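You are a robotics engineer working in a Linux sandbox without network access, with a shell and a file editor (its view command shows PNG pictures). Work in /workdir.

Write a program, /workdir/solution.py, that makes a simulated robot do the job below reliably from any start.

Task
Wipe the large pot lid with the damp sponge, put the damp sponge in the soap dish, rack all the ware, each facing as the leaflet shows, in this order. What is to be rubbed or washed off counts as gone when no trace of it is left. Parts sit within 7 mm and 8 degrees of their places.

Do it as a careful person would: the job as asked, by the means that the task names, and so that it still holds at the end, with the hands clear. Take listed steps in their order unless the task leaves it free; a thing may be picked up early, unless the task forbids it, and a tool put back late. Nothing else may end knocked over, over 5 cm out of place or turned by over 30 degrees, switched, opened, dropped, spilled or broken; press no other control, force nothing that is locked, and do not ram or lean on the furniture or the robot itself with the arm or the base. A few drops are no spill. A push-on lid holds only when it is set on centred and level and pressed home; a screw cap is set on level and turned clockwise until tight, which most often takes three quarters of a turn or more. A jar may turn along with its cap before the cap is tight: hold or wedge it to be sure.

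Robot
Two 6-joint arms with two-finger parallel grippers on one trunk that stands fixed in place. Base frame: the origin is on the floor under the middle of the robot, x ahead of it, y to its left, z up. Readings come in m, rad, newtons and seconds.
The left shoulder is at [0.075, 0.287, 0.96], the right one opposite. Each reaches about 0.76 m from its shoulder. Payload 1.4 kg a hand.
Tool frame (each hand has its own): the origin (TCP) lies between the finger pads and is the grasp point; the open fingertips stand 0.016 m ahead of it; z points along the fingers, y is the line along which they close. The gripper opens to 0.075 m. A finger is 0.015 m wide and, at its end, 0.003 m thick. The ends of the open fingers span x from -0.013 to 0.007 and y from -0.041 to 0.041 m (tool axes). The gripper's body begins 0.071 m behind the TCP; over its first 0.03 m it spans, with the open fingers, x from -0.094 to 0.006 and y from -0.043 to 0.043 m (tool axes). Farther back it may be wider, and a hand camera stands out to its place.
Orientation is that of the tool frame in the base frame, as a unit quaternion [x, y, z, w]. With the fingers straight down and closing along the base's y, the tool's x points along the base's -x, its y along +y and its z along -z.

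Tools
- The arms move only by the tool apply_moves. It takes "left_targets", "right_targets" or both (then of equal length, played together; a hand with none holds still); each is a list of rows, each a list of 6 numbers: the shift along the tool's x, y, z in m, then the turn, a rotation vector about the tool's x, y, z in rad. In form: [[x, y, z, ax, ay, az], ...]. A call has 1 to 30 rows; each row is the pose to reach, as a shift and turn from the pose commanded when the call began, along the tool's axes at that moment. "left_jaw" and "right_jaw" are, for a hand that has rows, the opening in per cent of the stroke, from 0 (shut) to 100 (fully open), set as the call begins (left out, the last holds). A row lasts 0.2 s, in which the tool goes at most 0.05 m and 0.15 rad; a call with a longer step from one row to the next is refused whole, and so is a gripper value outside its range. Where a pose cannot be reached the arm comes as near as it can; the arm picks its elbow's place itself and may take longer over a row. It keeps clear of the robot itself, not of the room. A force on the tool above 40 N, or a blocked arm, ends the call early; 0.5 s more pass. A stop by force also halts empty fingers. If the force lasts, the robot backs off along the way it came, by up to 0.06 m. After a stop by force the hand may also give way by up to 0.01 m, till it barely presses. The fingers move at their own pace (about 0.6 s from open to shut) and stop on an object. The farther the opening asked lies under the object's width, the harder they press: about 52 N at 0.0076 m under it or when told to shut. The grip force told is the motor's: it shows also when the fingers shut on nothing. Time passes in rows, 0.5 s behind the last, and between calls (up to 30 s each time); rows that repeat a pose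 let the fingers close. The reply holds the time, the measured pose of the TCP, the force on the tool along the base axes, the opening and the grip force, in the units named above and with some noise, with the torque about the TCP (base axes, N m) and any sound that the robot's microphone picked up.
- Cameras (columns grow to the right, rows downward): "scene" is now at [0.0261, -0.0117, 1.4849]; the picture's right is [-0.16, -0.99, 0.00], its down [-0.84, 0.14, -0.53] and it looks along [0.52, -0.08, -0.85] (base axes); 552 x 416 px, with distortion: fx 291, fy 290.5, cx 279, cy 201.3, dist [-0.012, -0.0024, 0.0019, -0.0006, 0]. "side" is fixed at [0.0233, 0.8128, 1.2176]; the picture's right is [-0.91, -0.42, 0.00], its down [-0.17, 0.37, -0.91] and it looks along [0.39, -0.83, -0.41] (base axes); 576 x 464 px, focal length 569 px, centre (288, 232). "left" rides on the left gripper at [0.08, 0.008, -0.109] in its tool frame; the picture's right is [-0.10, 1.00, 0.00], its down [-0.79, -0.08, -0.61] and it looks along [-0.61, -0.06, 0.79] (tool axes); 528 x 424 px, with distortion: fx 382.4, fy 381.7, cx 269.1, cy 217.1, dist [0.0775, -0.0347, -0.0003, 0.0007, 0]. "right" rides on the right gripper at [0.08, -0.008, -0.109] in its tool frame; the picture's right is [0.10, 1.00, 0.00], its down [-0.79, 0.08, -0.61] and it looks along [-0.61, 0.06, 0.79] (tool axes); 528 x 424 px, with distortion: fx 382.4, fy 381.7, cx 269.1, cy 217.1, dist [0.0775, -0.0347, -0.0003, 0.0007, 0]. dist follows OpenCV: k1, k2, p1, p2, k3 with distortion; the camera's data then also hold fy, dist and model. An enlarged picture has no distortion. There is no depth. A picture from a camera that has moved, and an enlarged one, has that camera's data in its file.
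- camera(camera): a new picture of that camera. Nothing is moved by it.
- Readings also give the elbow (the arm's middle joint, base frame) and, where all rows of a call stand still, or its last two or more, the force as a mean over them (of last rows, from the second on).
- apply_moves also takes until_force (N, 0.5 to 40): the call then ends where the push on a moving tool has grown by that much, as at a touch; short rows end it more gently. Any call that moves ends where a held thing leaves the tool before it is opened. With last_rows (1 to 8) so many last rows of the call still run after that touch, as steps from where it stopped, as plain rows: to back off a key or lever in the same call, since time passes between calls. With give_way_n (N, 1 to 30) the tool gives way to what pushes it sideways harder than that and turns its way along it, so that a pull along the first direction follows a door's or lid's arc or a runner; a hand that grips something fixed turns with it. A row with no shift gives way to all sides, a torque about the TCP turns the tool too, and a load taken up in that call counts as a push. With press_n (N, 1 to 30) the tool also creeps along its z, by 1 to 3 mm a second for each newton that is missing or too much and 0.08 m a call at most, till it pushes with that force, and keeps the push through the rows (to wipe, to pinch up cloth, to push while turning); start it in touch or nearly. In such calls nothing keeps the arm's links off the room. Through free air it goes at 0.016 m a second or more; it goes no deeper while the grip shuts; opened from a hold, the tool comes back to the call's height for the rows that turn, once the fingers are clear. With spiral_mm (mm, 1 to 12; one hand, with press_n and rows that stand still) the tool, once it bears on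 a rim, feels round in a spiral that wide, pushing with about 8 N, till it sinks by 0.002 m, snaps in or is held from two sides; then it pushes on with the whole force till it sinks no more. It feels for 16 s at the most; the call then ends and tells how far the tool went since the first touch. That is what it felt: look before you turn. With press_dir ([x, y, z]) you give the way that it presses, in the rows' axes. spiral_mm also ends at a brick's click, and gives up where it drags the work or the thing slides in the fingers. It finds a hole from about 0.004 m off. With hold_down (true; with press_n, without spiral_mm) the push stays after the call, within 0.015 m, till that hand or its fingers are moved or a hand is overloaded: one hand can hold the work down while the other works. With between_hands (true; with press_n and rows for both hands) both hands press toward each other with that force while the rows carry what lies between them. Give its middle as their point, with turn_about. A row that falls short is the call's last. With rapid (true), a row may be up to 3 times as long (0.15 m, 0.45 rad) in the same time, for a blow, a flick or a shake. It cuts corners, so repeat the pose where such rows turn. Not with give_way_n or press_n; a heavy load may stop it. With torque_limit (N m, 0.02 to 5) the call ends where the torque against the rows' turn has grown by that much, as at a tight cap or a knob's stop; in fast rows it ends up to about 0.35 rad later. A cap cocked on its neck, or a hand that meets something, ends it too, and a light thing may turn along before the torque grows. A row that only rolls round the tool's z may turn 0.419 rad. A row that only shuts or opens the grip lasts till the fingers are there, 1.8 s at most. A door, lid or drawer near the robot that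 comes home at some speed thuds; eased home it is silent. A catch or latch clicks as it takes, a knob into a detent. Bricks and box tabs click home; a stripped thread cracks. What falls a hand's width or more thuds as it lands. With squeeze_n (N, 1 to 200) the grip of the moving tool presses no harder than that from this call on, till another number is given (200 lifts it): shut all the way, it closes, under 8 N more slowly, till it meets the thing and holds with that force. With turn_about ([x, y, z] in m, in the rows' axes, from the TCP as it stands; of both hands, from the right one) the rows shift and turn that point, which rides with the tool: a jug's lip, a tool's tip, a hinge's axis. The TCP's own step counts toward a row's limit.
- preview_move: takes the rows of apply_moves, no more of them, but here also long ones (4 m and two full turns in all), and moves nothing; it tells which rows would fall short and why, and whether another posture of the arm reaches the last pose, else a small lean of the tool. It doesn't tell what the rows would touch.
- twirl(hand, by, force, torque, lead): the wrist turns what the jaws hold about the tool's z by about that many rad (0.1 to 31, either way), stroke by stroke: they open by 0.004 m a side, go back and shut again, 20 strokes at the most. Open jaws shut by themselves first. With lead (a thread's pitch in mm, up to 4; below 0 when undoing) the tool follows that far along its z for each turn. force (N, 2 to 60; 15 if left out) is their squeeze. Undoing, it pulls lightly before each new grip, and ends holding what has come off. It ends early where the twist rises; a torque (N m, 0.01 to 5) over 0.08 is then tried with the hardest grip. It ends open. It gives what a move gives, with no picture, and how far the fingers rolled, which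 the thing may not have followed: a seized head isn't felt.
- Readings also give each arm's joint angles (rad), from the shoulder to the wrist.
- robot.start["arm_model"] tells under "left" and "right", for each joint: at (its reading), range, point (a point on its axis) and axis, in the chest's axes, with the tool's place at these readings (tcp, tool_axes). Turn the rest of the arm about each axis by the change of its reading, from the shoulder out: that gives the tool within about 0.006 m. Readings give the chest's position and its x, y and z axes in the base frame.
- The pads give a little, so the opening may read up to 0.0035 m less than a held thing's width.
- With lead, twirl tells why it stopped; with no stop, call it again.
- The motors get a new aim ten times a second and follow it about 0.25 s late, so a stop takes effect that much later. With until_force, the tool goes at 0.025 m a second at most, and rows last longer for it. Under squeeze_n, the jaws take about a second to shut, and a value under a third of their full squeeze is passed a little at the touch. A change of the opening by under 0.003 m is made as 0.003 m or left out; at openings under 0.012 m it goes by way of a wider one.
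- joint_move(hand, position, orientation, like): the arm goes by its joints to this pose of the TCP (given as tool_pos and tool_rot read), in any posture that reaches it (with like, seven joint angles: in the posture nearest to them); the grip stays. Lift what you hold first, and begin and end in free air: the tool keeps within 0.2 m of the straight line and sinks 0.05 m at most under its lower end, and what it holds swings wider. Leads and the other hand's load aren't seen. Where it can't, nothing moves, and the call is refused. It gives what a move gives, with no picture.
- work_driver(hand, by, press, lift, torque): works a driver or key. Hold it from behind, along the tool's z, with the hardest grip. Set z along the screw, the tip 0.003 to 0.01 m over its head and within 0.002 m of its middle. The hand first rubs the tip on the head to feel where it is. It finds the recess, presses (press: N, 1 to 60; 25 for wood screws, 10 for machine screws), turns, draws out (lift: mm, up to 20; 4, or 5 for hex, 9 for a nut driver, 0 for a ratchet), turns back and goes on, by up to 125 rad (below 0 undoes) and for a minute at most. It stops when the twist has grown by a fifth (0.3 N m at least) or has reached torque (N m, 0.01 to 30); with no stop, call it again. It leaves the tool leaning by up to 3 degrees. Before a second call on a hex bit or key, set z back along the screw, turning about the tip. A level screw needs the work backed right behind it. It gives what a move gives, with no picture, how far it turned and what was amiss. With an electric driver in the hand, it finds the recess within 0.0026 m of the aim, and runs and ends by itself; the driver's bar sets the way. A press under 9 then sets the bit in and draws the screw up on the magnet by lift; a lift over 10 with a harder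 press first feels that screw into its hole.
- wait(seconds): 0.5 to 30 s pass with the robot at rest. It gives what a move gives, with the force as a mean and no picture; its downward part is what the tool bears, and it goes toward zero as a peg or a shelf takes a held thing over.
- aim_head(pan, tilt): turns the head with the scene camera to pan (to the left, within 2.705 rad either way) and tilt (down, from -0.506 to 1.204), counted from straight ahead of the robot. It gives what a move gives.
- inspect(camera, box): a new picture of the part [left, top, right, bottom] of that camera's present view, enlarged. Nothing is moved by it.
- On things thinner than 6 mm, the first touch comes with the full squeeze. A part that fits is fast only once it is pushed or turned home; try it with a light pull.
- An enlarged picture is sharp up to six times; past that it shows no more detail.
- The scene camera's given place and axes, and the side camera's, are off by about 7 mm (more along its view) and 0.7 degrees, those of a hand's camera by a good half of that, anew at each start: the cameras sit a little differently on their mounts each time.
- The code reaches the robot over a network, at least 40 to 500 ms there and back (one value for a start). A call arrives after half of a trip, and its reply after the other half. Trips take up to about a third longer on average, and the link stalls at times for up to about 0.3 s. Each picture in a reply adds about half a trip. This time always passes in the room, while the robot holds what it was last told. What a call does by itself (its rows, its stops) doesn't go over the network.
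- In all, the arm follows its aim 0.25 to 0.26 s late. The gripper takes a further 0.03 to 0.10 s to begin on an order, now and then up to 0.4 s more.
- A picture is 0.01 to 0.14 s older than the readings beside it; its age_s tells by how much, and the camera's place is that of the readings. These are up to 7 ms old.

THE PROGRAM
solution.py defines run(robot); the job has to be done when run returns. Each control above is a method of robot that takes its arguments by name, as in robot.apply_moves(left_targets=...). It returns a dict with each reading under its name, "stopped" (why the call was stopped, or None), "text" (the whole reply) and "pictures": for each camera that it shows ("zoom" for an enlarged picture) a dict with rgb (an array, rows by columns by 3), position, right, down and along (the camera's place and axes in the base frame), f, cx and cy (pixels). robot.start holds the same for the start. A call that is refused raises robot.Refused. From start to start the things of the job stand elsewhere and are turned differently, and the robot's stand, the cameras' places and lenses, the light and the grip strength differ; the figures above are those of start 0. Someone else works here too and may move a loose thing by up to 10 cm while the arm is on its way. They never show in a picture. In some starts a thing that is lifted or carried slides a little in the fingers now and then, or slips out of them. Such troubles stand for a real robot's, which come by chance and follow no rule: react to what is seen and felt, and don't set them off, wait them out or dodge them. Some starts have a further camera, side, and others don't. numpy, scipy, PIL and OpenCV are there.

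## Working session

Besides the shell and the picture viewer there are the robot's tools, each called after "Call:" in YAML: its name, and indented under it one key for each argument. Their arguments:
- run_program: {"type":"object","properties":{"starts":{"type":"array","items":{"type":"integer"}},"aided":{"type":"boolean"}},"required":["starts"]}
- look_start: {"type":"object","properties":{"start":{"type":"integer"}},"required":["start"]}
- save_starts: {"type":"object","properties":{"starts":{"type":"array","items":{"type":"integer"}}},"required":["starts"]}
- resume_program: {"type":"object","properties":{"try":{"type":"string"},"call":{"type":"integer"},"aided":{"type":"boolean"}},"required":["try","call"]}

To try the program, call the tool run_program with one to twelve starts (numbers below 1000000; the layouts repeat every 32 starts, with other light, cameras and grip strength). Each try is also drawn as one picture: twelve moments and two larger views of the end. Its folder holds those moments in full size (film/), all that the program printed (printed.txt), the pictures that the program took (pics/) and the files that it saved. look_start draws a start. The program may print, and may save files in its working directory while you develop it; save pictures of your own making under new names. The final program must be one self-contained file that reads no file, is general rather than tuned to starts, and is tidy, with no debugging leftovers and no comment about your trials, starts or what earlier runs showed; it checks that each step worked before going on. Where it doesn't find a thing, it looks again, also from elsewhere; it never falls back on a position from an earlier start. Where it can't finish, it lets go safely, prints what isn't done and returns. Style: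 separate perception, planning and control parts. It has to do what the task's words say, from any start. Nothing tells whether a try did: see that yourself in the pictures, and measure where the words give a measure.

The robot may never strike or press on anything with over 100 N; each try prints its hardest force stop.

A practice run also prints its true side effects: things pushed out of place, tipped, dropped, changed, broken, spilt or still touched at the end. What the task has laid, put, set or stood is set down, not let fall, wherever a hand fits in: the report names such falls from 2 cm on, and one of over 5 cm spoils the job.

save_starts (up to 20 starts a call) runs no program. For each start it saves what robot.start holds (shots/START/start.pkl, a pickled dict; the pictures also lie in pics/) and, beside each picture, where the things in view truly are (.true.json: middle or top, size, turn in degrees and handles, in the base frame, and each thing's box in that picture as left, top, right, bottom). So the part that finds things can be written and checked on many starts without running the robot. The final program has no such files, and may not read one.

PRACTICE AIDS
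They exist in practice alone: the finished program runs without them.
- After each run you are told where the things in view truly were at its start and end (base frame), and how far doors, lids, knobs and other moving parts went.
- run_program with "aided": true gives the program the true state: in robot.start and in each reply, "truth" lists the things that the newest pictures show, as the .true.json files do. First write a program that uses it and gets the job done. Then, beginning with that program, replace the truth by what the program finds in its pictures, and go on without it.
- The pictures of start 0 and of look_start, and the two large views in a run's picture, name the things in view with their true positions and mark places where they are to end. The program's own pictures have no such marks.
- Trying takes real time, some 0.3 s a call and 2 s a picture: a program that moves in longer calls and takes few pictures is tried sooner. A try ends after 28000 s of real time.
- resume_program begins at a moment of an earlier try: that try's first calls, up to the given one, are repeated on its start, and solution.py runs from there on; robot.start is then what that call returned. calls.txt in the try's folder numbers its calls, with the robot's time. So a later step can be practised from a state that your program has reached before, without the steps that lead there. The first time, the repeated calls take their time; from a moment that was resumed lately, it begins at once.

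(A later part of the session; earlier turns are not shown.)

```bash
cd /workdir && cat src/80_workplace.py
```

```text
# ======================================================================================
# Control: moving among the things, and keeping track of them
# ======================================================================================

TABLE_HEIGHT = 0.742
PARKED = {"left": tool_pose((0.2, 0.55, 0.24), 1.0), "right": tool_pose((0.17, -0.58, 0.24), -1.1)}


class Workplace:
    """Keeps the site up to date and brings the arms to poses in it."""

    def __init__(self, robot):
        base = shift(0.0, 0.0, -TABLE_HEIGHT)
        self.robot, self.scene, self.lost = robot, None, []
        self.arms = {hand: Arm(robot, hand, base) for hand in HANDS}
        self.site = Site(base, {hand: arm.calibration for hand, arm in self.arms.items()})

    # ----- moves

    def planner(self, hand):
        """A planner that also knows the other arm as it stands, and what that holds."""
        other = self.arms[HANDS[1 - HANDS.index(hand)]]
        planner = self.site.planner(hand, [arm.held for arm in self.arms.values()],
                                    [Thing(other.held.kind, other.at @ other.in_hand)] if other.held else [])
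        planner.solids += arm_solids(other.calibration, other.q, other.opening)
        return planner

    def go(self, hand, T, jaw=None):
        """Travel to a tool pose, clear of everything."""
        arm, planner = self.arms[hand], self.planner(hand)
        body = hand_points(arm.opening if arm.held else max(arm.opening, jaw or 0.0))
        if arm.held:
            body = np.vstack([body] + [carried(arm.in_hand, solid.hull()) for solid in arm.held.kind.solids])
        arm.anchor()
        if planner.ease(T) < -0.1 or planner.room(T, body) < -0.004:
            raise Trouble(f"the {hand} hand cannot get there")
        arm.travel(planner.route(arm.aim, arm.calibration.joints(T)[0], body), jaw)

    def park(self, *hands):
        for hand in hands or sorted(HANDS, key=lambda hand: -self.arms[hand].at[2, 3]):
            if not self.arms[hand].held and norm(gap(self.arms[hand].at, PARKED[hand])[:3]) > 0.05:
                self.go(hand, PARKED[hand])

    # ----- the scene camera

    def enlarged(self, box):
        view = View(self.robot.inspect(camera="scene", box=box)["pictures"]["zoom"])
        view.at = self.scene.at @ inverse(self.scene.told) @ view.told
        return view

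    def overhead(self, area):
        """A sharp view of an area, joined from enlarged pictures of the scene camera."""
        return overhead_view([self.enlarged(box) for box in zoom_boxes(self.scene, area, 4)], area)

    def around(self, point):
        """An enlarged picture of the scene camera about a point, with the arms masked out."""
        view = self.enlarged(zoom_boxes(self.scene, point + circle(0.07), 4)[0])
        for arm in self.arms.values():
            view.hide([solid.hull() for solid in arm_solids(arm.calibration, arm.q, arm.opening)])
        return view

    def find_drainer(self):
        """Fix the world frame on the drainer."""
        self.scene = View(self.robot.camera(camera="scene")["pictures"]["scene"])
        site, found = self.site, locate_drainer(self.scene)
        if found is None:
            raise Trouble("the drainer is not in sight")
        level = shift(0.0, 0.0, -found[2, 3])
        self.scene.at = level @ self.scene.told
        view = self.overhead(carried(level @ found, corners((-0.16, 0.16), (-0.24, 0.24), (0.0, 0.07))))
        upright = shift(*found[:2, 3], 0.0) @ spin(Z, heading(found))
        fit = fit_pose([view], drainer_edges, inverse(level @ found) @ view.at, inverse(upright) @ view.at,
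                       (0.02, 0.015), (6, 4, 3, 2, 2, 2), True)
        found = inverse(level) @ view.at @ inverse(fit.at)
        site.drainer, site.base = shift(*found[:2, 3], 0.0) @ spin(Z, heading(found)), shift(0.0, 0.0, -found[2, 3])
        self.scene.at = site.drainer @ inverse(found) @ self.scene.told
        site.front = table_front(self.scene, site.drainer)
        for arm in self.arms.values():
            arm.calibration.base = site.base

    def search(self, view):
        """Add the missing things that a picture shows; the large lid's x is turned to its stain."""
        site = self.site
        for thing in site.things:
            view.hide(thing.parts if thing.seat else [], margin=1)
        for thing in find_things(view, site.drainer, site.things):
            site.things.append(thing)
            if thing.kind is LARGE_LID:
                stain = find_stain(view, thing)
                thing.at, site.stain_seen = thing.at @ spin(Z, stain or 0.0), stain is not None

    def look_around(self):
        """Search the table from above with the hands' cameras until nothing is missing."""
        for hand in HANDS:
            for x, y in ((0.05, 0.42), (-0.2, 0.45), (-0.24, 0.15)):
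                planner = self.planner(hand)
                tools = viewpoints(planner, [self.site.drainer[:3, 3] + [x, -SIDE[hand] * y, 0.0]], 0.045)
                if len(tools) and missing_from(self.site.things):
                    self.go(hand, loftiest(planner, tools), STROKE)
                    view = self.arms[hand].look()
                    self.search(view)
                    TRACE("survey", view, True)
            self.park(hand)

    def survey(self, just_racked=None):
        """Find anew all that is not in the drainer, and see whether the thing just racked is in its seat."""
        self.park()
        site = self.site
        view = self.overhead(site.drainer[:3, 3] + corners((-0.42, 0.26), (-0.7, 0.7), (0.0, 0.09)))
        doubtful = just_racked if just_racked and not is_seated(view, just_racked.seat) else None
        site.things = [thing for thing in site.things if thing.seat and thing is not doubtful]
        self.search(view)
        TRACE("survey", view, not doubtful)
        if all(arm.calibration.mount_fit for arm in self.arms.values()):
            if missing_from(site.things) not in ([], self.lost):
                self.look_around()
            if doubtful and doubtful.kind in missing_from(site.things):
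                site.things.append(replace(doubtful, askew=True))
            self.lost = missing_from(site.things)

    # ----- the hands' cameras

    def sight(self, hand, view, search):
        """Improve an arm's calibration by a picture that shows the drainer."""
        arm, expected = self.arms[hand], inverse(self.site.drainer) @ view.at
        fit = sight_drainer(view, expected, search and len(arm.calibration.sightings) < 2) or search and sight_drainer(view, expected, True)
        if fit:
            arm.calibration.add(arm.q, fit, self.site.drainer)
        return fit

    def calibrate(self, hand):
        arm, views, visited = self.arms[hand], [], []
        while len(arm.calibration.sightings) < 7 or not arm.calibration.mount_fit:
            if len(views) > 16:
                raise Trouble(f"the {hand} camera does not make out the drainer")
            self.go(hand, looking_pose(self.planner(hand), self.site.drainer, visited), STROKE)
            visited.append(arm.q)
            views.append(arm.look())
            self.sight(hand, views[-1], True)
            if len(views) > 3 and not arm.calibration.mount_fit:
                arm.calibration.mount_fit = sight_fingers(views, arm.opening, arm.calibration.nominal_mount)
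                arm.calibration.solve()
        self.park(hand)
```

```bash
cd /workdir && cat src/85_steps.py src/90_job.py
```

```text
# ======================================================================================
# Control: taking things and putting them down
# ======================================================================================

class Handler(Workplace):
    """Takes things and sets them down, and checks each of these steps."""

    def look_closely(self, hand, thing, reach):
        """Update a lying thing's pose from the hand's camera, unless too little of it shows."""
        view = self.arms[hand].look()
        carried_ = {arm.held: Thing(arm.held.kind, arm.at @ arm.in_hand) for arm in self.arms.values() if arm.held}
        for other in (carried_.get(other, other) for other in self.site.things if other is not thing):
            if view.project(other.at[:3, 3])[1] < view.project(thing.at[:3, 3])[1]:
                view.hide(other.parts)
        if view.shows(thing.parts) > 0.1:
            at = sight_lying(view, thing, reach)
            if at is None:
                raise Trouble(f"the {thing.kind.name} is not where it was")
            thing.at = at

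    def check_grip(self, hand):
        arm = self.arms[hand]
        least, most = HANDLING[arm.held.kind].widths
        if not least < arm.opening < most:
            name, arm.held = arm.held.kind.name, None
            raise Trouble(f"the {name} is not in the fingers")

    def shut_on(self, move):
        """Shut the fingers gently, then firmly; tells whether they have a good bite of the thing."""
        arm, handling = self.arms[move.hand], HANDLING[move.thing.kind]
        arm.settle()
        arm.grip(0.0, min(handling.squeeze, 15.0))
        TRACE("shut", arm, move.thing)
        if not max(handling.bite, handling.widths[0]) < arm.opening < handling.widths[1]:
            arm.grip(handling.jaw)
            return False
        arm.held, arm.in_hand = move.thing, inverse(move.hold)
        if move.thing.kind is not PLATE and handling.squeeze > 15.0:
            arm.grip(0.0, handling.squeeze)
        return True

    def grasp(self, move):
        """Close in on a thing, looking at it twice on the way, and shut the fingers on it; failing that, a little deeper."""
        hand, thing, arm = move.hand, move.thing, self.arms[move.hand]
        self.go(hand, ways_to_take(thing.at @ move.grasp)[0], HANDLING[thing.kind].jaw)
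        self.look_closely(hand, thing, 0.014)
        for deeper in (0.0, 0.002, 0.004):
            arm.follow(ways_to_take(thing.at @ move.grasp)[2 if deeper else 1:3], 0.1)
            arm.settle(0.0015)
            self.look_closely(hand, thing, 0.014 if deeper else 0.008)
            arm.follow([thing.at @ move.grasp @ shift(0.0, 0.0, -0.025)])
            if arm.feel(thing.at @ move.grasp @ shift(0.0, 0.0, deeper)) > 0.008:
                break
            if self.shut_on(move):
                return
        raise Trouble(f"the fingers do not get round the {thing.kind.name}")

    def take(self, move):
        arm, thing = self.arms[move.hand], move.thing
        self.site.mishaps.append(thing.at @ move.grasp)
        self.grasp(move)
        self.site.mishaps.pop()
        arm.follow([ways_to_take(thing.at @ move.grasp)[-1]], 0.05)
        arm.grip(0.0, HANDLING[thing.kind].squeeze)
        TRACE("lifted", arm, thing)
        self.check_grip(move.hand)

    def way_to(self, hand, seat):
        (merit,), (way,) = ways_to_seat(self.planner(hand), seat, inverse(self.arms[hand].in_hand)[None])
        if merit == -np.inf:
            raise Trouble(f"there is no way to the place of the {seat.kind.name}")
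        return way

    def take_aim(self, hand, seat, way):
        """The way to a seat, corrected by a look at the held thing and at what is to bear it."""
        arm, was_in_hand, moved = self.arms[hand], self.arms[hand].in_hand, np.eye(4)
        view = arm.look()
        if seat.kind is not SPONGE:
            views = [view, self.around((arm.at @ arm.in_hand)[:3, 3])]
            seen = sight_held([view.seen_from(arm.at) for view in views], seat.kind, arm.in_hand)
            arm.in_hand = arm.in_hand if seen is None else seen
        if seat.host:
            was = seat.host.at
            self.look_closely(hand, seat.host, 0.02)
            moved = seat.host.at @ inverse(was)
            seat.at = moved @ seat.at
        if seat.racked:
            for thing in self.site.things:
                view.hide(Thing(thing.kind, arm.at @ arm.in_hand).parts if thing is arm.held else thing.parts, margin=6)
            fit = self.sight(hand, view, False)
            TRACE("sighted", arm, view, fit)
        return moved @ way @ was_in_hand @ inverse(arm.in_hand)

    def lower(self, hand, seat, way):
        """Go down a way by feel; tells whether the held thing got to its end."""
        arm = self.arms[hand]
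        arm.follow(way[:2])
        arm.settle()
        if arm.held.kind is PLATE:
            arm.grip(0.0, 25.0)
        for T in way[2:-1]:
            left = arm.feel(T, 10.0)
            TRACE("in", arm, arm.held, left)
            self.check_grip(hand)
            if left > (0.025 if seat.kind is PLATE and not seat.racked else 0.012):
                return False
        return True

    def put(self, hand, seat):
        arm, thing = self.arms[hand], self.arms[hand].held
        for _ in range(4):
            way = self.way_to(hand, seat)
            self.go(hand, way[0])
            self.check_grip(hand)
            TRACE("hover", arm, thing)
            way = self.take_aim(hand, seat, way)
            planner = self.planner(hand)
            if planner.ease(way).min() < -0.1 or planner.room(way, hand_points(arm.opening)).min() < -0.002:
                continue
            if self.lower(hand, seat, way):
                thing.at, thing.seat = (seat.rest, seat) if seat.racked else (way[-2] @ arm.in_hand, None)
                if thing.kind is PLATE and not seat.racked:
                    thing.at = seat.at
                return self.let_go(hand, way[-1])
            self.site.mishaps.append(way[-2])
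            arm.follow([shift(0.0, 0.0, way[0][2, 3] - arm.at[2, 3]) @ arm.at], 0.04)
        raise Trouble(f"the {thing.kind.name} does not go into its place")

    def let_go(self, hand, withdrawn):
        arm, thing = self.arms[hand], self.arms[hand].held
        arm.grip(HANDLING[thing.kind].release)
        arm.held = None
        arm.follow([withdrawn], 0.05)
        TRACE("out", arm, thing)

    def carry(self, move):
        if move is None:
            raise Trouble("a thing cannot be brought to its place")
        TRACE("move", move)
        self.park(*(hand for hand in HANDS if hand != move.hand))
        self.take(move)
        self.put(move.hand, move.seat)

    def set_down(self, hand):
        """Get rid of a held thing: on the nearest free spot, or else on whatever lies under it."""
        arm, thing = self.arms[hand], self.arms[hand].held
        thing.at = arm.at @ arm.in_hand
        planner, hold = self.planner(hand), inverse(arm.in_hand)[None]
        seats = (Seat(thing.kind, spot @ spin(Z, turn), seat_on_table(thing.kind, spot).ridge)
                 for spot in self.site.free_spots(thing, 0.03) for turn in ([0.0] if thing.kind.round else degrees(0, 150, 30)))
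        try:
            self.put(hand, next(seat for seat in seats if ways_to_seat(planner, seat, hold)[0][0] > 0.5))
        except (Trouble, StopIteration):
            if arm.held:
                lowest = min(part[:, 2].min() for part in Thing(thing.kind, arm.at @ arm.in_hand).parts)
                arm.follow([shift(0.0, 0.0, -lowest) @ arm.at], 0.025, until_force=8.0)
                self.let_go(hand, arm.at @ shift(0.0, 0.0, -0.05))

    def free_hands(self):
        """After trouble: empty both hands and get them clear of the things."""
        for hand in sorted(HANDS, key=lambda hand: not (self.arms[hand].held and self.arms[hand].held.kind is SPONGE)):
            arm = self.arms[hand]
            if arm.held and not HANDLING[arm.held.kind].widths[0] < arm.opening:
                arm.held = None
            if not arm.held:
                arm.grip(max(arm.jaw, arm.opening + 0.012))
            if arm.at[2, 3] < 0.2:
                back = arm.at if arm.held else arm.at @ shift(0.0, 0.0, -0.03)
                arm.follow([back, shift(0.0, 0.0, 0.04) @ back], 0.05)
            if arm.held:
                self.set_down(hand)
            self.park(hand)


# ======================================================================================
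# The job
# ======================================================================================

class Wiping:
    """One hand holds the large lid by its knob and turns it, the other rubs it with the sponge."""

    def __init__(self, handler, plan):
        self.handler, self.plan, self.swing = handler, plan, 0.0
        self.wiper, self.holder = handler.arms[plan.wiper], handler.arms[plan.holder]
        self.lid, self.sponge = handler.site.the(LARGE_LID), handler.site.the(SPONGE)
        plan.at = shift(*self.lid.at[:2, 3], 0.0) @ spin(Z, heading(plan.at))

    def knob_move(self):
        grasp = spin(Z, heading(self.plan.at) + self.swing - heading(self.lid.at)) @ self.plan.knob_grasp
        return Move(0.0, self.plan.holder, self.lid, grasp, grasp)

    def take_up(self):
        """Take the sponge, by way of a rest on the lid if it cannot be taken in the right hold where it lies; then the knob."""
        handler, site, plan = self.handler, self.handler.site, self.plan
        move = grip_for_wiping(site, self.sponge, plan)
        if move is None or move.merit < GOOD:
            for step in plan_moves(site, [self.sponge], seat_on_dome(self.lid, heading(plan.at)))[:1] or [None]:
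                handler.carry(step)
            handler.park(plan.holder)
            move = grip_for_wiping(site, self.sponge, plan)
        if move is None:
            raise Trouble("the sponge is not yet where the wiping hand can take it")
        handler.take(move)
        self.wiper.in_hand = inverse(plan.hold)
        handler.go(plan.wiper, plan.aside(0.12))
        handler.grasp(self.knob_move())

    def swing_to(self, angle):
        self.holder.follow(self.plan.on_knob(np.linspace(self.swing, angle, 5)[1:]), 0.1)
        self.holder.settle(0.002)
        self.swing = angle

    def turn_lid(self, facing):
        """Turn the lid, stroke by stroke, until this angle of it faces the wiping hand."""
        left = np.angle(np.exp(1j * (heading(self.plan.at) - facing - heading(self.lid.at))))
        while abs(left) > 0.04:
            stroke = np.clip(self.swing + left, -WIPE_SWING, WIPE_SWING) - self.swing
            if abs(stroke) > 0.04:
                self.swing_to(self.swing + stroke)
                left, self.lid.at = left - stroke, self.plan.at @ spin(Z, heading(self.lid.at) + stroke - heading(self.plan.at))
            else:
                self.holder.grip(BY_KNOB.release)
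                self.holder.held = None
                self.swing_to(-self.swing)
                self.handler.look_closely(self.plan.holder, self.lid, 0.008)
                self.holder.follow([self.lid.at @ self.knob_move().grasp])
                if not self.handler.shut_on(self.knob_move()):
                    raise Trouble("the knob is not in the fingers")
        self.handler.check_grip(self.plan.holder)

    def rub(self, depth):
        plan = self.plan
        self.wiper.follow([plan.stroke(0.0, 0.025), plan.stroke(0.0, 0.004)], 0.15)
        there_and_back = WIPE_ARC * np.array([0.0] + 2 * [0.5, 1.0, 0.5, 0.0, -0.5, -1.0, -0.5, 0.0])
        rubbed = self.wiper.follow(plan.stroke(there_and_back, -depth), 0.11)
        TRACE("rubbed", self.wiper, self.sponge)
        self.wiper.follow([plan.stroke(0.0, 0.025)], 0.15)
        self.handler.check_grip(plan.wiper)
        if not rubbed:
            raise Trouble("the sponge was stopped on the lid")

    def clean(self):
        """Rub along the stain and beyond its ends; while any of it shows, all round the lid."""
        along, around = [(degrees(-45, 45, 45), 0.008), (degrees(-66, 66, 44), 0.011)], [(degrees(-160, 160, 40), 0.011)]
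        for rounds in [along] * self.handler.site.stain_seen + [around]:
            for facings, depth in rounds:
                now = np.angle(np.exp(1j * (heading(self.plan.at) - heading(self.lid.at))))
                for facing in facings if now < 0 else facings[::-1]:
                    self.turn_lid(facing)
                    self.rub(depth)
                self.wiper.follow([self.plan.aside(0.08)], 0.15)
                TRACE("seen", is_clean(self.holder.look(), self.lid))
            if is_clean(self.holder.look(), self.lid):
                return
        raise Trouble("the stain does not come off")

    def finish(self):
        self.handler.let_go(self.plan.holder, self.holder.at @ shift(0.0, 0.0, -0.06))
        self.handler.park(self.plan.holder)


class Job(Handler):
    def __init__(self, robot):
        super().__init__(robot)
        self.wiped, self.seats = False, []

    def recover(self):
        """Empty the hands, get them clear and look again."""
        for _ in range(3):
            try:
                self.free_hands()
                return self.site.drainer is None or self.survey()
            except (Trouble, self.robot.Refused) as trouble:
                print(f"More trouble: {trouble}.")
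                TRACE("trouble", trouble)
        raise Trouble("the hands do not get clear")

    def attempt(self, step, tries):
        """Do a step; after trouble, recover and start it anew."""
        for _ in range(tries):
            try:
                step()
                return True
            except (Trouble, self.robot.Refused) as trouble:
                print(f"Trouble: {trouble}.")
                TRACE("trouble", trouble)
                self.recover()
        return False

    def get_ready(self):
        self.park()
        self.find_drainer()
        self.seats = seats_in(self.site.drainer)
        self.survey()
        for hand in HANDS:
            self.calibrate(hand)
        if missing_from(self.site.things):
            self.survey()

    def wipe_lid(self):
        site, plan = self.site, plan_wipe(self.site)
        lid, sponge = site.the(LARGE_LID), site.the(SPONGE)
        TRACE("wipe", plan)
        if covers(plan.at, sponge):
            self.carry(move_aside(site, sponge, plan))
        if norm(gap(plan.at, lid.at)[:2]) > 0.001:
            self.carry(direct_move(site, lid, seat_on_table(LARGE_LID, plan.at)))
            self.survey()
            if norm(gap(plan.at, site.the(LARGE_LID).at)[:2]) > 0.015:
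                raise Trouble("the large lid is not where it was put")
        wiping = Wiping(self, plan)
        wiping.take_up()
        wiping.clean()
        self.wiped = True
        wiping.finish()
        seat = seat_in_dish(site.the(DISH))
        if ways_to_seat(self.planner(plan.wiper), seat, plan.hold[None])[0][0] < GOOD:
            seat = seat_on_dome(wiping.lid, heading(plan.at))
        self.put(plan.wiper, seat)
        if seat.host.kind is DISH:
            self.survey()

    def sponge_is_in_dish(self):
        return any(lies_in(sponge, dish) for sponge in self.site.loose(SPONGE) for dish in self.site.loose(DISH))

    def put_sponge_away(self):
        for _ in range(3):
            if self.sponge_is_in_dish():
                return
            moves = plan_moves(self.site, [self.site.the(SPONGE)], seat_in_dish(self.site.the(DISH)))
            self.carry(moves[0] if moves else None)
            self.survey()
        raise Trouble("the sponge is not in the soap dish")

    def open_seats(self):
        return [seat for seat in self.seats if all(thing.seat is not seat for thing in self.site.things)]

    def rack_one(self, move):
        self.carry(move)
        self.survey(move.thing if move.seat.racked else None)

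    def rack_ware(self):
        tries = dict.fromkeys(self.seats, 0)
        while moves := next_moves(self.site, [seat for seat in self.open_seats() if tries[seat] < 5]):
            tries[moves[-1].seat] += 1
            self.attempt(lambda: self.rack_one(moves[0]), 1)
            TRACE("checkpoint", moves[0])

    def left_undone(self):
        return (["wiping the large lid"] * (not self.wiped) + ["putting the sponge in the soap dish"] * (not self.sponge_is_in_dish())
                + [f"racking a {seat.kind.name}" for seat in self.open_seats()] + ["racking the ware"] * (not self.seats)
                + [f"seating a {thing.kind.name} properly" for thing in self.site.things if thing.askew])

    def do(self):
        if (self.attempt(self.get_ready, 3) and self.attempt(lambda: self.wiped or self.wipe_lid(), 5)
                and self.attempt(self.put_sponge_away, 4)):
            self.rack_ware()


def run(robot):
    job = Job(robot)
    try:
        job.do()
    except Trouble as trouble:
        print(f"Giving up: {trouble}.")
    undone = job.left_undone()
    print(f"Not done: {'; '.join(undone)}." if undone else "The job is done.")
```

```bash
cd /workdir && tail -n 14 src/10_models.py && head -n 40 src/20_camera.py && cat build.sh && cat dev/debug.py dev/full.py dev/rackonly.py
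```

```text
def hand_points(opening):
    """Points on the surface of the hand with its camera, in the tool frame."""
    points = [corners(np.linspace(x, 0.007, 2 + int((0.007 - x) / 0.02)), (s * opening / 2, s * (opening / 2 + t)), (z,))
              for z, x, t in FINGER_SECTIONS for s in (-1, 1)]
    points.append(corners(np.linspace(-0.096, 0.005, 5), np.linspace(-0.043, 0.043, 5), (-0.061, -0.09)))
    points += [circle(0.031, z, 8, (-0.045, 0.0)) for z in (-0.11, -0.135, -0.16, -0.18, -0.2)]
    points.append(corners(np.linspace(0.0, 0.075, 6), (0.0,), (-0.118, -0.128)))
    points.append(corners((0.071, 0.105), (-0.021, 0.0, 0.021), (-0.121,)))
    points.append(corners((0.088,), (-0.021, 0.0, 0.021), (-0.104, -0.138)))
    return np.vstack(points + [corners((-0.096,), (-0.022, 0.022), (-0.112,))])


# ======================================================================================
# Perception: pictures and edge fitting
# ======================================================================================

def lens_matrix(focal, centre):
    return np.array([[focal[0], 0.0, centre[0]], [0.0, focal[1], centre[1]], [0.0, 0.0, 1.0]])


class View:
    """An undistorted picture, with the pose of its camera (x right, y down, z ahead)."""

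    def __init__(self, picture):
        self.focal = np.array([picture["f"], picture.get("fy", picture["f"])], float)
        self.centre = np.array([picture["cx"], picture["cy"]], float) - 0.5
        self.rgb = np.ascontiguousarray(picture["rgb"])
        self.height, self.width = self.rgb.shape[:2]
        seen = np.full((self.height, self.width), 255, np.uint8)
        if "dist" in picture:
            lens = lens_matrix(self.focal, self.centre)
            self.rgb, seen = (cv2.undistort(im, lens, np.array(picture["dist"], float)) for im in (self.rgb, seen))
        self.hidden = cv2.dilate((seen < 255).astype(np.uint8), np.ones((7, 7), np.uint8))
        axes = Rotation.from_matrix(np.array([picture["right"], picture["down"], picture["along"]]).T)
        self.told = pose(axes.as_matrix(), picture["position"])
        self.at = self.told
        self.smooth = cv2.GaussianBlur(self.rgb.astype(np.float32), (0, 0), 0.7)

    def seen_from(self, frame):
        """The same picture with its camera's pose given in another frame."""
        view = copy(self)
        view.at = inverse(frame) @ self.at
        return view

    def project(self, points, at=None):
        """Pixels and depths of points, seen from the camera pose `at`."""
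        at = self.at if at is None else at
        local = (np.asarray(points) - at[:3, 3]) @ at[:3, :3]
        return local[..., :2] / np.maximum(local[..., 2:], 1e-3) * self.focal + self.centre, local[..., 2]

    def on_level(self, pixels, z):
        """Where the rays of these pixels meet the level z."""
#!/bin/bash
# build.sh [experiment.py] : joins src/*.py into solution.py; with an experiment the TRACE lines stay in
cd /workdir; cat src/*.py | grep -v '^ *TRACE(' > dev/sol.py; cp dev/sol.py solution.py
if [ -n "$1" ]; then cat src/*.py dev/debug.py "$1" > solution.py; fi
python3 -m py_compile solution.py


import pickle, os, sys, time, traceback, types
np.set_printoptions(precision=1, suppress=True, linewidth=200)
LOG = open('log.txt', 'a'); W = [None]; T0 = time.time(); NPIC = [0]; VERBOSE = [False]
def log(*a):
    print(' '.join(str(x) for x in a)[:400], file=LOG, flush=True)
class Spy:
    def __init__(s, robot, n=0):
        s.r, s.n, s.start, s.Refused, s.t = robot, n, robot.start, robot.Refused, 0
    def __getattr__(s, k):
        if k.startswith('__'): raise AttributeError(k)
        f = getattr(s.r, k)
        def g(**kw):
            s.n += 1
            try: r = f(**kw)
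            except s.Refused as e: log('  call', s.n, k, 'REFUSED', e); raise
            s.last = r; s.t = r.get('t', s.t)
            extra = [l[:90] for l in r['text'].split('\n') if not l.startswith(('t:', 'left_', 'right_', 'chest', 'head', 'left joints allow', 'right joints allow'))]
            if k not in ('camera', 'inspect') and (r.get('stopped') or extra): log('  call', s.n, k, 't', s.t, r.get('stopped'), extra)
            return r
        return g
def save(w, name):
    r = w.robot; w.robot = None
    for a in w.arms.values(): a.robot = None
    pickle.dump((r.n, w), open(name + '.pkl', 'wb')); log('SAVED', name, 'call', r.n, 't', r.t, 'wall %.0f' % (time.time() - T0))
    w.robot = r
    for a in w.arms.values(): a.robot = r
def resume(robot, path):
    n, w = pickle.load(open('/workdir/runs/' + path + '.pkl', 'rb'))
    w.robot = Spy(robot, n); W[0] = w
    for a in w.arms.values(): a.robot = w.robot
    return w
_m = types.ModuleType('solx'); sys.modules['solx'] = _m
for _k, _v in list(globals().items()):
    if isinstance(_v, type) and _v.__module__ == __name__: _v.__module__ = 'solx'; setattr(_m, _k, _v)
def _kind(name): return next(k for k in KINDS if k.name == name)
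_kind.__module__ = 'solx'; _m._kind = _kind
Kind.__reduce__ = lambda s: (_kind, (s.name,))
Kind.__repr__ = lambda s: s.name
def picture(im, name):
    NPIC[0] += 1; cv2.imwrite('d%03d_%s.jpg' % (NPIC[0], name.replace(' ', '')), im, [1, 92]); return 'd%03d' % NPIC[0]
def drawn(view, models, colours=None):
    im = view.rgb[:, :, ::-1].copy()
    for k, (edges, at) in enumerate(models):
        at = inverse(at) @ view.at; _, p, n = edges(view, at)
        for u in view.project(p[::2], at)[0]: cv2.circle(im, (int(u[0] * 16), int(u[1] * 16)), 10, colours[k] if colours else (0, 0, 255), -1, cv2.LINE_AA, 4)
    return im
def draw(view, things, name): return picture(drawn(view, [(thing_edges(t.kind), t.at) for t in things]), name)
def packed(v): return dict(jpg=cv2.imencode('.jpg', v.rgb, [1, 95])[1], hidden=cv2.imencode('.png', v.hidden)[1], focal=v.focal, centre=v.centre, at=v.at)
def unpacked(d):
    v = View.__new__(View); v.rgb = cv2.imdecode(d['jpg'], 1); v.hidden = cv2.imdecode(d['hidden'], 0); v.focal, v.centre, v.at = d['focal'], d['centre'], d['at']
    v.height, v.width = v.hidden.shape; v.told = v.at; v.smooth = cv2.GaussianBlur(v.rgb.astype(np.float32), (0, 0), 0.7); return v
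def snap(w, p, name, size=0.13, cams=('side', 'scene')):
    ims = []
    for c in cams:
        if c == 'side' and not getattr(w, 'side', 0): continue
        if c in HANDS: ims.append(w.robot.camera(camera=c)['pictures'][c]['rgb']); continue
        v = w.scene if c == 'scene' else w.side
        u, z = v.project(np.array(p)); h = size * v.focal[0] / z
        b = [max(0, u[0] - h), max(0, u[1] - .8 * h), min(v.width, u[0] + h), min(v.height, u[1] + .8 * h)]
        ims.append(w.robot.inspect(camera=c, box=[int(x) for x in b])['pictures']['zoom']['rgb'])
    picture(np.hstack([cv2.resize(i[:, :, ::-1], (500, 400), interpolation=cv2.INTER_AREA) for i in ims]), name)
def lean_of(g): return round(float(np.degrees(angle_between(g[:3, 2], -Z))))
def TRACE(what, *a):
    w = W[0]; now = 't %.0f c%d w%.0f p%.0f' % (w.robot.t, w.robot.n, time.time() - T0, time.process_time())
    if what == 'fit':
        vs, edges, guess, at, score = a; kind = next(c.cell_contents for c in edges.__closure__ if isinstance(c.cell_contents, Kind)); why = sys._getframe(2).f_code.co_name[-4:]
        ims = [drawn(v, [(edges, guess), (edges, at)], [(255, 128, 0), (0, 0, 255)]) for v in vs]
        if why == 'ated': u = np.clip(vs[0].project(guess[:3, 3])[0].astype(int) - 150, 0, None); ims = [ims[0][u[1]:u[1] + 300, u[0]:u[0] + 300]]
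        name = picture(np.hstack([i[:416] for i in ims]), why + kind.name)
        if why != 'ated': pickle.dump(dict(views=[packed(v) for v in vs], kind=kind.name, guess=guess, at=at, score=score), open('%s_%s%s.pkl' % (name, why, kind.name.replace(' ', '')), 'wb'))
        log('   fit', why, kind.name, '%.2f' % score, gap(at, guess) * 1000, name)
    elif what == 'survey':
        v, seated = a; things = w.site.things
        log('survey', 'seated' if seated else 'NOT SEATED', len(things), 'MISSING' * (len(things) < 14), draw(v, things, 'survey'), now)
        old = getattr(w, 'was', [])
        for t in things:
            if not t.seat and not any(k is t.kind and norm(p - t.at[:3, 3]) < 0.006 for k, p in old): log('   at', t.kind.name, t.at[:3, 3] * 1000, round(np.degrees(heading(t.at))))
        w.was = [(t.kind, t.at[:3, 3].copy()) for t in things]
    elif what == 'clean': log('  clean?', len(a[1]), np.percentile(a[1], (20, 50, 80)) * 100 if len(a[1]) else '', picture(a[0].rgb[:, :, ::-1], 'clean'), now)
    elif what == 'move': m = a[0]; log('MOVE', m.hand, m.thing.kind.name, m.thing.at[:3, 3] * 1000, 'to', m.seat.at[:3, 3] * 1000, 'merit %.2f' % m.merit, 'lean', lean_of(m.grasp), now)
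    elif what == 'wipe': p = a[0]; log('WIPE', p.wiper, '%.2f' % p.merit, p.at[:3, 3] * 1000, round(np.degrees(heading(p.at))), 'lean', lean_of(p.hold), now); save(w, 'c%d' % w.robot.n)
    elif what == 'trouble': log('TROUBLE', a[0], now, '>'.join(f.name for f in traceback.extract_tb(a[0].__traceback__)[1:])); picture(np.hstack([cv2.resize(w.robot.camera(camera=c)['pictures'][c]['rgb'][:, :, ::-1], (530, 420)) for c in ('left', 'scene', 'right')]), 'trouble')
    elif what == 'seen': pass
    elif what == 'checkpoint': save(w, 'c%d' % w.robot.n)
    elif what == 'sighted':
        arm, v, fit = a; log('   sighted', *(('%.2f' % fit.share, fit.count, gap(w.site.drainer @ fit.at, v.at) * 1000) if fit else ()))
    else:
        arm, t = a[:2]; log('  ' + what, t.kind.name, 'open %.1f' % (arm.opening * 1000), 'F', arm.force, 'miss', gap(arm.at, arm.calibration.tool(arm.aim)) * 1000, ['%.1f' % (1000 * x) for x in a[2:]], now)
        if what == 'in' and a[2] > 0.012 or VERBOSE[0] and what in ('in', 'out'): snap(w, arm.at[:3, 3], what, 0.14, ('side', 'scene', arm.hand))
def begin(robot):
    w = W[0] = Job(Spy(robot)); w.side = 0
    if 'side' in robot.start['pictures']: w.side = View(robot.start['pictures']['side']); w.side.at = w.site.base @ w.side.told
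    return w
def guarded(w, f):
    try: f()
    except Exception: log('CRASH'); [log(l) for l in traceback.format_exc().split('\n')]; print(traceback.format_exc()[-600:])
    if w.site.drainer is not None: snap(w, w.site.drainer[:3, 3] + [0, 0, 0.05], 'end', 0.27)
    undone = w.left_undone(); log('END', undone, 't', w.robot.t, 'wall %.0f' % (time.time() - T0)); print('undone:', undone)
def run(robot):
    w = begin(robot); guarded(w, w.do)
def run(robot):
    w = begin(robot); w.wiped = True; guarded(w, w.do)
```

```bash
cd /workdir && cat dev/off.py dev/dry.py dev/ins.py dev/edit.py m.sh; cat dev/t36.py | head -60
```

```text
from sol import *
import pickle,time,json,sys,types
import sol as _s
np.set_printoptions(precision=2,suppress=True,linewidth=200)
L=pickle.load(open('/workdir/dev/layouts.pkl','rb'));K={k.name:k for k in KINDS}
ST=pickle.load(open('/workdir/shots/0/start.pkl','rb'));FR=pickle.load(open('/workdir/dev/fronts.pkl','rb'))
Kind.__repr__=lambda s:s.name
class R: start=ST
def world(s):
    w=Job(R);t=w.site;t.drainer=L[s][0];t.front=FR[s];t.things=[Thing(K[n],at) for n,at in L[s][1]];w.seats=seats_in(t.drainer)
    for h,a in w.arms.items(): a.q=a.aim=a.calibration.joints(PARKED[h])[0]
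    return w
_m=types.ModuleType('solx');sys.modules['solx']=_m
_m.__dict__.update({k:v for k,v in _s.__dict__.items() if isinstance(v,type)});_m._kind=lambda n:K[n]
def load(p): return pickle.load(open('/workdir/runs/'+p+'.pkl','rb'))[1]
def pic(run,name):
    p=json.load(open(f'/workdir/runs/{run}/pics/{name}.json'));p['rgb']=cv2.imread(f'/workdir/runs/{run}/pics/{name}.png')[:,:,::-1];return View(p)
def dots(im,v,P,c,k=1,r=1):
    for u in v.project(P)[0]: cv2.circle(im,(int((u[0]+.5)*k*16-8),int((u[1]+.5)*k*16-8)),int(16*r),c,-1,cv2.LINE_AA,4)
def lean_of(g): return round(float(np.degrees(angle_between(g[:3,2],-Z))))
import glob,os
def names(run,cam):
    return sorted((int(os.path.basename(f).split('_')[0]),os.path.basename(f)[:-5]) for f in glob.glob(f'/workdir/runs/{run}/pics/*_{cam}.json'))
def handpic(w,run,name):
    h=name.split('_')[1];v=pic(run,name);c=w.arms[h].calibration
    q=backward(h,v.told@inverse(c.nominal_mount))[0];v.at=c.tool(q)@c.mount();v.q=q;return v
def surveys(run):
    "groups of consecutive scene zooms"
    ns=[n for n in names(run,'zoom')];gs=[]
    for k,n in ns:
        if gs and gs[-1][-1][0]==k-1: gs[-1].append((k,n))
        else: gs.append([(k,n)])
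    return [[n for _,n in g] for g in gs if len(g)>8]
def mosaic(w,run,group,area=None):
    vs=[pic(run,n) for n in group]
    for v in vs: v.at=w.scene.at@inverse(w.scene.told)@v.told
    if area is None: area=w.site.drainer[:3,3]+corners((-0.4,0.26),(-0.7,0.7),(0.0,0.09))
    return overhead_view(vs,area)
def unpacked(d):
    v = View.__new__(View); v.rgb = cv2.imdecode(d['jpg'], 1); v.hidden = cv2.imdecode(d['hidden'], 0); v.focal, v.centre, v.at = d['focal'], d['centre'], d['at']
    v.height, v.width = v.hidden.shape; v.told = v.at; v.smooth = cv2.GaussianBlur(v.rgb.astype(np.float32), (0, 0), 0.7); return v
def drawn(view, models, colours=None):
    im = view.rgb[:, :, ::-1].copy()
    for k, (edges, at) in enumerate(models):
        at = inverse(at) @ view.at; _, p, n = edges(view, at)
        for u in view.project(p[::2], at)[0]: cv2.circle(im, (int(u[0] * 16), int(u[1] * 16)), 10, colours[k] if colours else (0, 0, 255), -1, cv2.LINE_AA, 4)
    return im
def sheet(ims,cols,name='m'):
    h,w=ims[0].shape[:2];ims=[cv2.resize(i,(w,h)) for i in ims]
    while len(ims)%cols: ims.append(ims[0]*0)
    cv2.imwrite('/workdir/pics/%s.png'%name,np.vstack([np.hstack(ims[i:i+cols]) for i in range(0,len(ims),cols)]))
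# dry run of the planning for whole layouts
from off import *
def ap(m,o):
    if m is None: o.append('NONE');raise Trouble('none')
    o.append('%s%s:%s%.1f'%(m.thing.kind.name.replace('large ','L').replace('small ','S')[:4],'' if m.seat.racked else '>',m.hand[0],m.merit))
    m.thing.at=m.seat.at;m.thing.seat=m.seat if m.seat.racked else None
mode=sys.argv[1]
for s in [int(x) for x in sys.argv[2:]] or range(32):
    w=world(s);site=w.site;o=[];t0=time.time()
    lid,sp,dish=site.the(LARGE_LID),site.the(SPONGE),site.the(DISH)
    try:
        plan=plan_wipe(site);o.append('W%.1f@%d,%d/%d/%d'%(plan.merit,*(100*plan.at[:2,3]),np.degrees(heading(plan.at)),lean_of(plan.hold)))
        if covers(plan.at,sp): ap(move_aside(site,sp,plan),o)
        if norm(gap(plan.at,lid.at)[:2])>0.001: ap(direct_move(site,lid,seat_on_table(LARGE_LID,plan.at)),o)
        m=grip_for_wiping(site,sp,plan)
        if m is None or m.merit<GOOD:
            for x in plan_moves(site,[sp],seat_on_dome(lid,heading(plan.at))) or [None]: ap(x,o)
            m=grip_for_wiping(site,sp,plan)
        o.append('grip%.1f'%(m.merit if m else -9))
        d=ways_to_seat(site.planner(plan.wiper,(sp,)),seat_in_dish(dish),plan.hold[None])[0][0]
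        if d<GOOD:
            sp.at=seat_on_dome(lid,heading(plan.at)).at;o.append('rest')
            for x in plan_moves(site,[sp],seat_in_dish(dish)) or [None]: ap(x,o)
        else: o.append('dish%.1f'%d)
    except Trouble as e: o.append('!!'+str(e))
    sp.at=seat_in_dish(dish).at;o.append('(%.0fs)'%(time.time()-t0))
    if mode=='all':
        for _ in range(30):
            moves=next_moves(site,w.open_seats())
            if not moves: break
            ap(moves[0],o)
        o.append('LEFT %s'%[x.kind.name for x in w.open_seats()] if w.open_seats() else 'ok')
    print(s,' '.join(o),'%.0fs'%(time.time()-t0),flush=True)
import sys,glob,re,collections
rows=[]
for f in sorted(glob.glob('/workdir/runs/%s_*/log.txt'%sys.argv[1])):
    cur=None;hand=''
    for l in open(f):
        if l.startswith('MOVE'): hand=l.split()[1]; to=l.split(' to ')[1].split(']')[0]
        m=re.match(r'  hover (.*?) open (\S+)',l)
        if m: cur=dict(s=f.split('start')[1][:-8],kind=m[1],open=m[2],hand=hand,ins=[],sight=None,fit='',to=to.strip('[ ').split()[0],out='');rows.append(cur)
        if cur is None: continue
        if l.startswith('   sighted'): cur['sight']=' '.join(l.split()[1:])[:34]
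        if l.startswith('   fit held'): cur['fit']=' '.join(l[l.index('[')-5:].split())
        m=re.match(r"  in .*\['(.*?)'\]",l)
        if m: cur['ins'].append(round(float(m[1])))
        if l.startswith('  out'): cur['out']='ok'
        if 'NOT SEATED' in l: cur['out']='NOT SEATED'
rows=[r for r in rows if r['sight'] is not None]
c=collections.Counter((r['kind'],bool(r['sight']),r['out']) for r in rows if r['ins'])
for k in sorted(c): print(k,c[k])
for r in rows:
    if r['kind'] in sys.argv[2:] or 'bad' in sys.argv[2:] and (r['out']!='ok' or max(r['ins'])>7): print(r['s'],r['kind'][:7],r['hand'][0],r['to'],r['open'],r['fit'],'|',r['sight'],'|',r['ins'],r['out'])
import re,glob
def sub(old,new,count=1):
    hits=[f for f in sorted(glob.glob('/workdir/src/*.py')) if old in open(f).read()]
    assert len(hits)==1,(len(hits),old[:70])
    s=open(hits[0]).read(); assert s.count(old)==count,(s.count(old),old[:70]); open(hits[0],'w').write(s.replace(old,new))
def redef(name,new):
    "replace a whole top-level function or a method"
    for f in sorted(glob.glob('/workdir/src/*.py')):
        s=open(f).read(); m=re.search(r'^( *)def '+name+r'\(.*?(?=\n\n+(?! {0,99}\n)(?!\1 )|\Z)',s,re.S|re.M)
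        if m:
            tail=m.group(0)[len(m.group(0).rstrip('\n')):]
            open(f,'w').write(s[:m.start()]+new.strip('\n')+tail+s[m.end():]); return
    raise KeyError(name)
#!/bin/bash
# m.sh rundir pattern cols [w h]
python3 - "$@" <<'P'
import sys,glob,cv2,numpy as np
d,pat,cols=sys.argv[1],sys.argv[2],int(sys.argv[3])
fs=sorted(set(f for p in pat.split(',') for f in glob.glob(f'/workdir/runs/{d}/{p}') if not f.endswith('pkl')))
ims=[cv2.imread(f) for f in fs]
W=int(sys.argv[4]) if len(sys.argv)>4 else ims[0].shape[1];H=int(W*ims[0].shape[0]/ims[0].shape[1])
ims=[cv2.resize(i,(W,H),interpolation=cv2.INTER_AREA) for i in ims]
for i,f in zip(ims,fs): cv2.putText(i,f.split('/')[-1][:-4],(4,14),0,0.5,(0,0,255),1,cv2.LINE_AA)
while len(ims)%cols: ims.append(ims[0]*0)
cv2.imwrite('/workdir/pics/m.png',np.vstack([np.hstack(ims[i:i+cols]) for i in range(0,len(ims),cols)]));print(len(fs))
P
from off import *
import sol
src=open('sol.py').read()
import re
m=re.search(r'def ways_to_slot.*?\n\n\n',src,re.S).group(0).replace('degrees(3, 33, 5) if seat.kind is PLATE else degrees(3, 9, 3)','degrees(3,6,3)').replace('0.06 if seat.kind is PLATE else np.inf','np.inf')
exec(m,sol.__dict__); sol.GOOD=2.5
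def gapto(site):
    ring=carried(site.drainer,np.vstack([corners((-TRAY_X,),np.linspace(-TRAY_Y,TRAY_Y,40),(0.005,)),corners(np.linspace(-TRAY_X,TRAY_X,30),(-TRAY_Y,TRAY_Y),(0.005,))]))
    return min((float(clearance(ring,t.solids)),t.kind.name) for t in site.things if t.kind is not SPONGE)
for s in [int(x) for x in sys.argv[1:]]:
    for pull,turn in ((0,0),(20,0),(40,0),(20,5),(40,5),(40,10)):
        w=world(s);site=w.site;old=site.obstacles()[0]
        site.drainer=shift(-pull/1000,0,0)@site.drainer@spin(Z,np.radians(turn));seats=seats_in(site.drainer)
        g=gapto(site);site.things=[];o=[]
        for seat in seats:
            o.append(sol.access(site,seat)); 
            if seat.ridge==WIRE_Z: site.things.append(Thing(seat.kind,seat.rest,seat))
        print(s,pull,turn,np.round(o,1),'gap %.0f %s'%(g[0]*1000,g[1]),flush=True)
```

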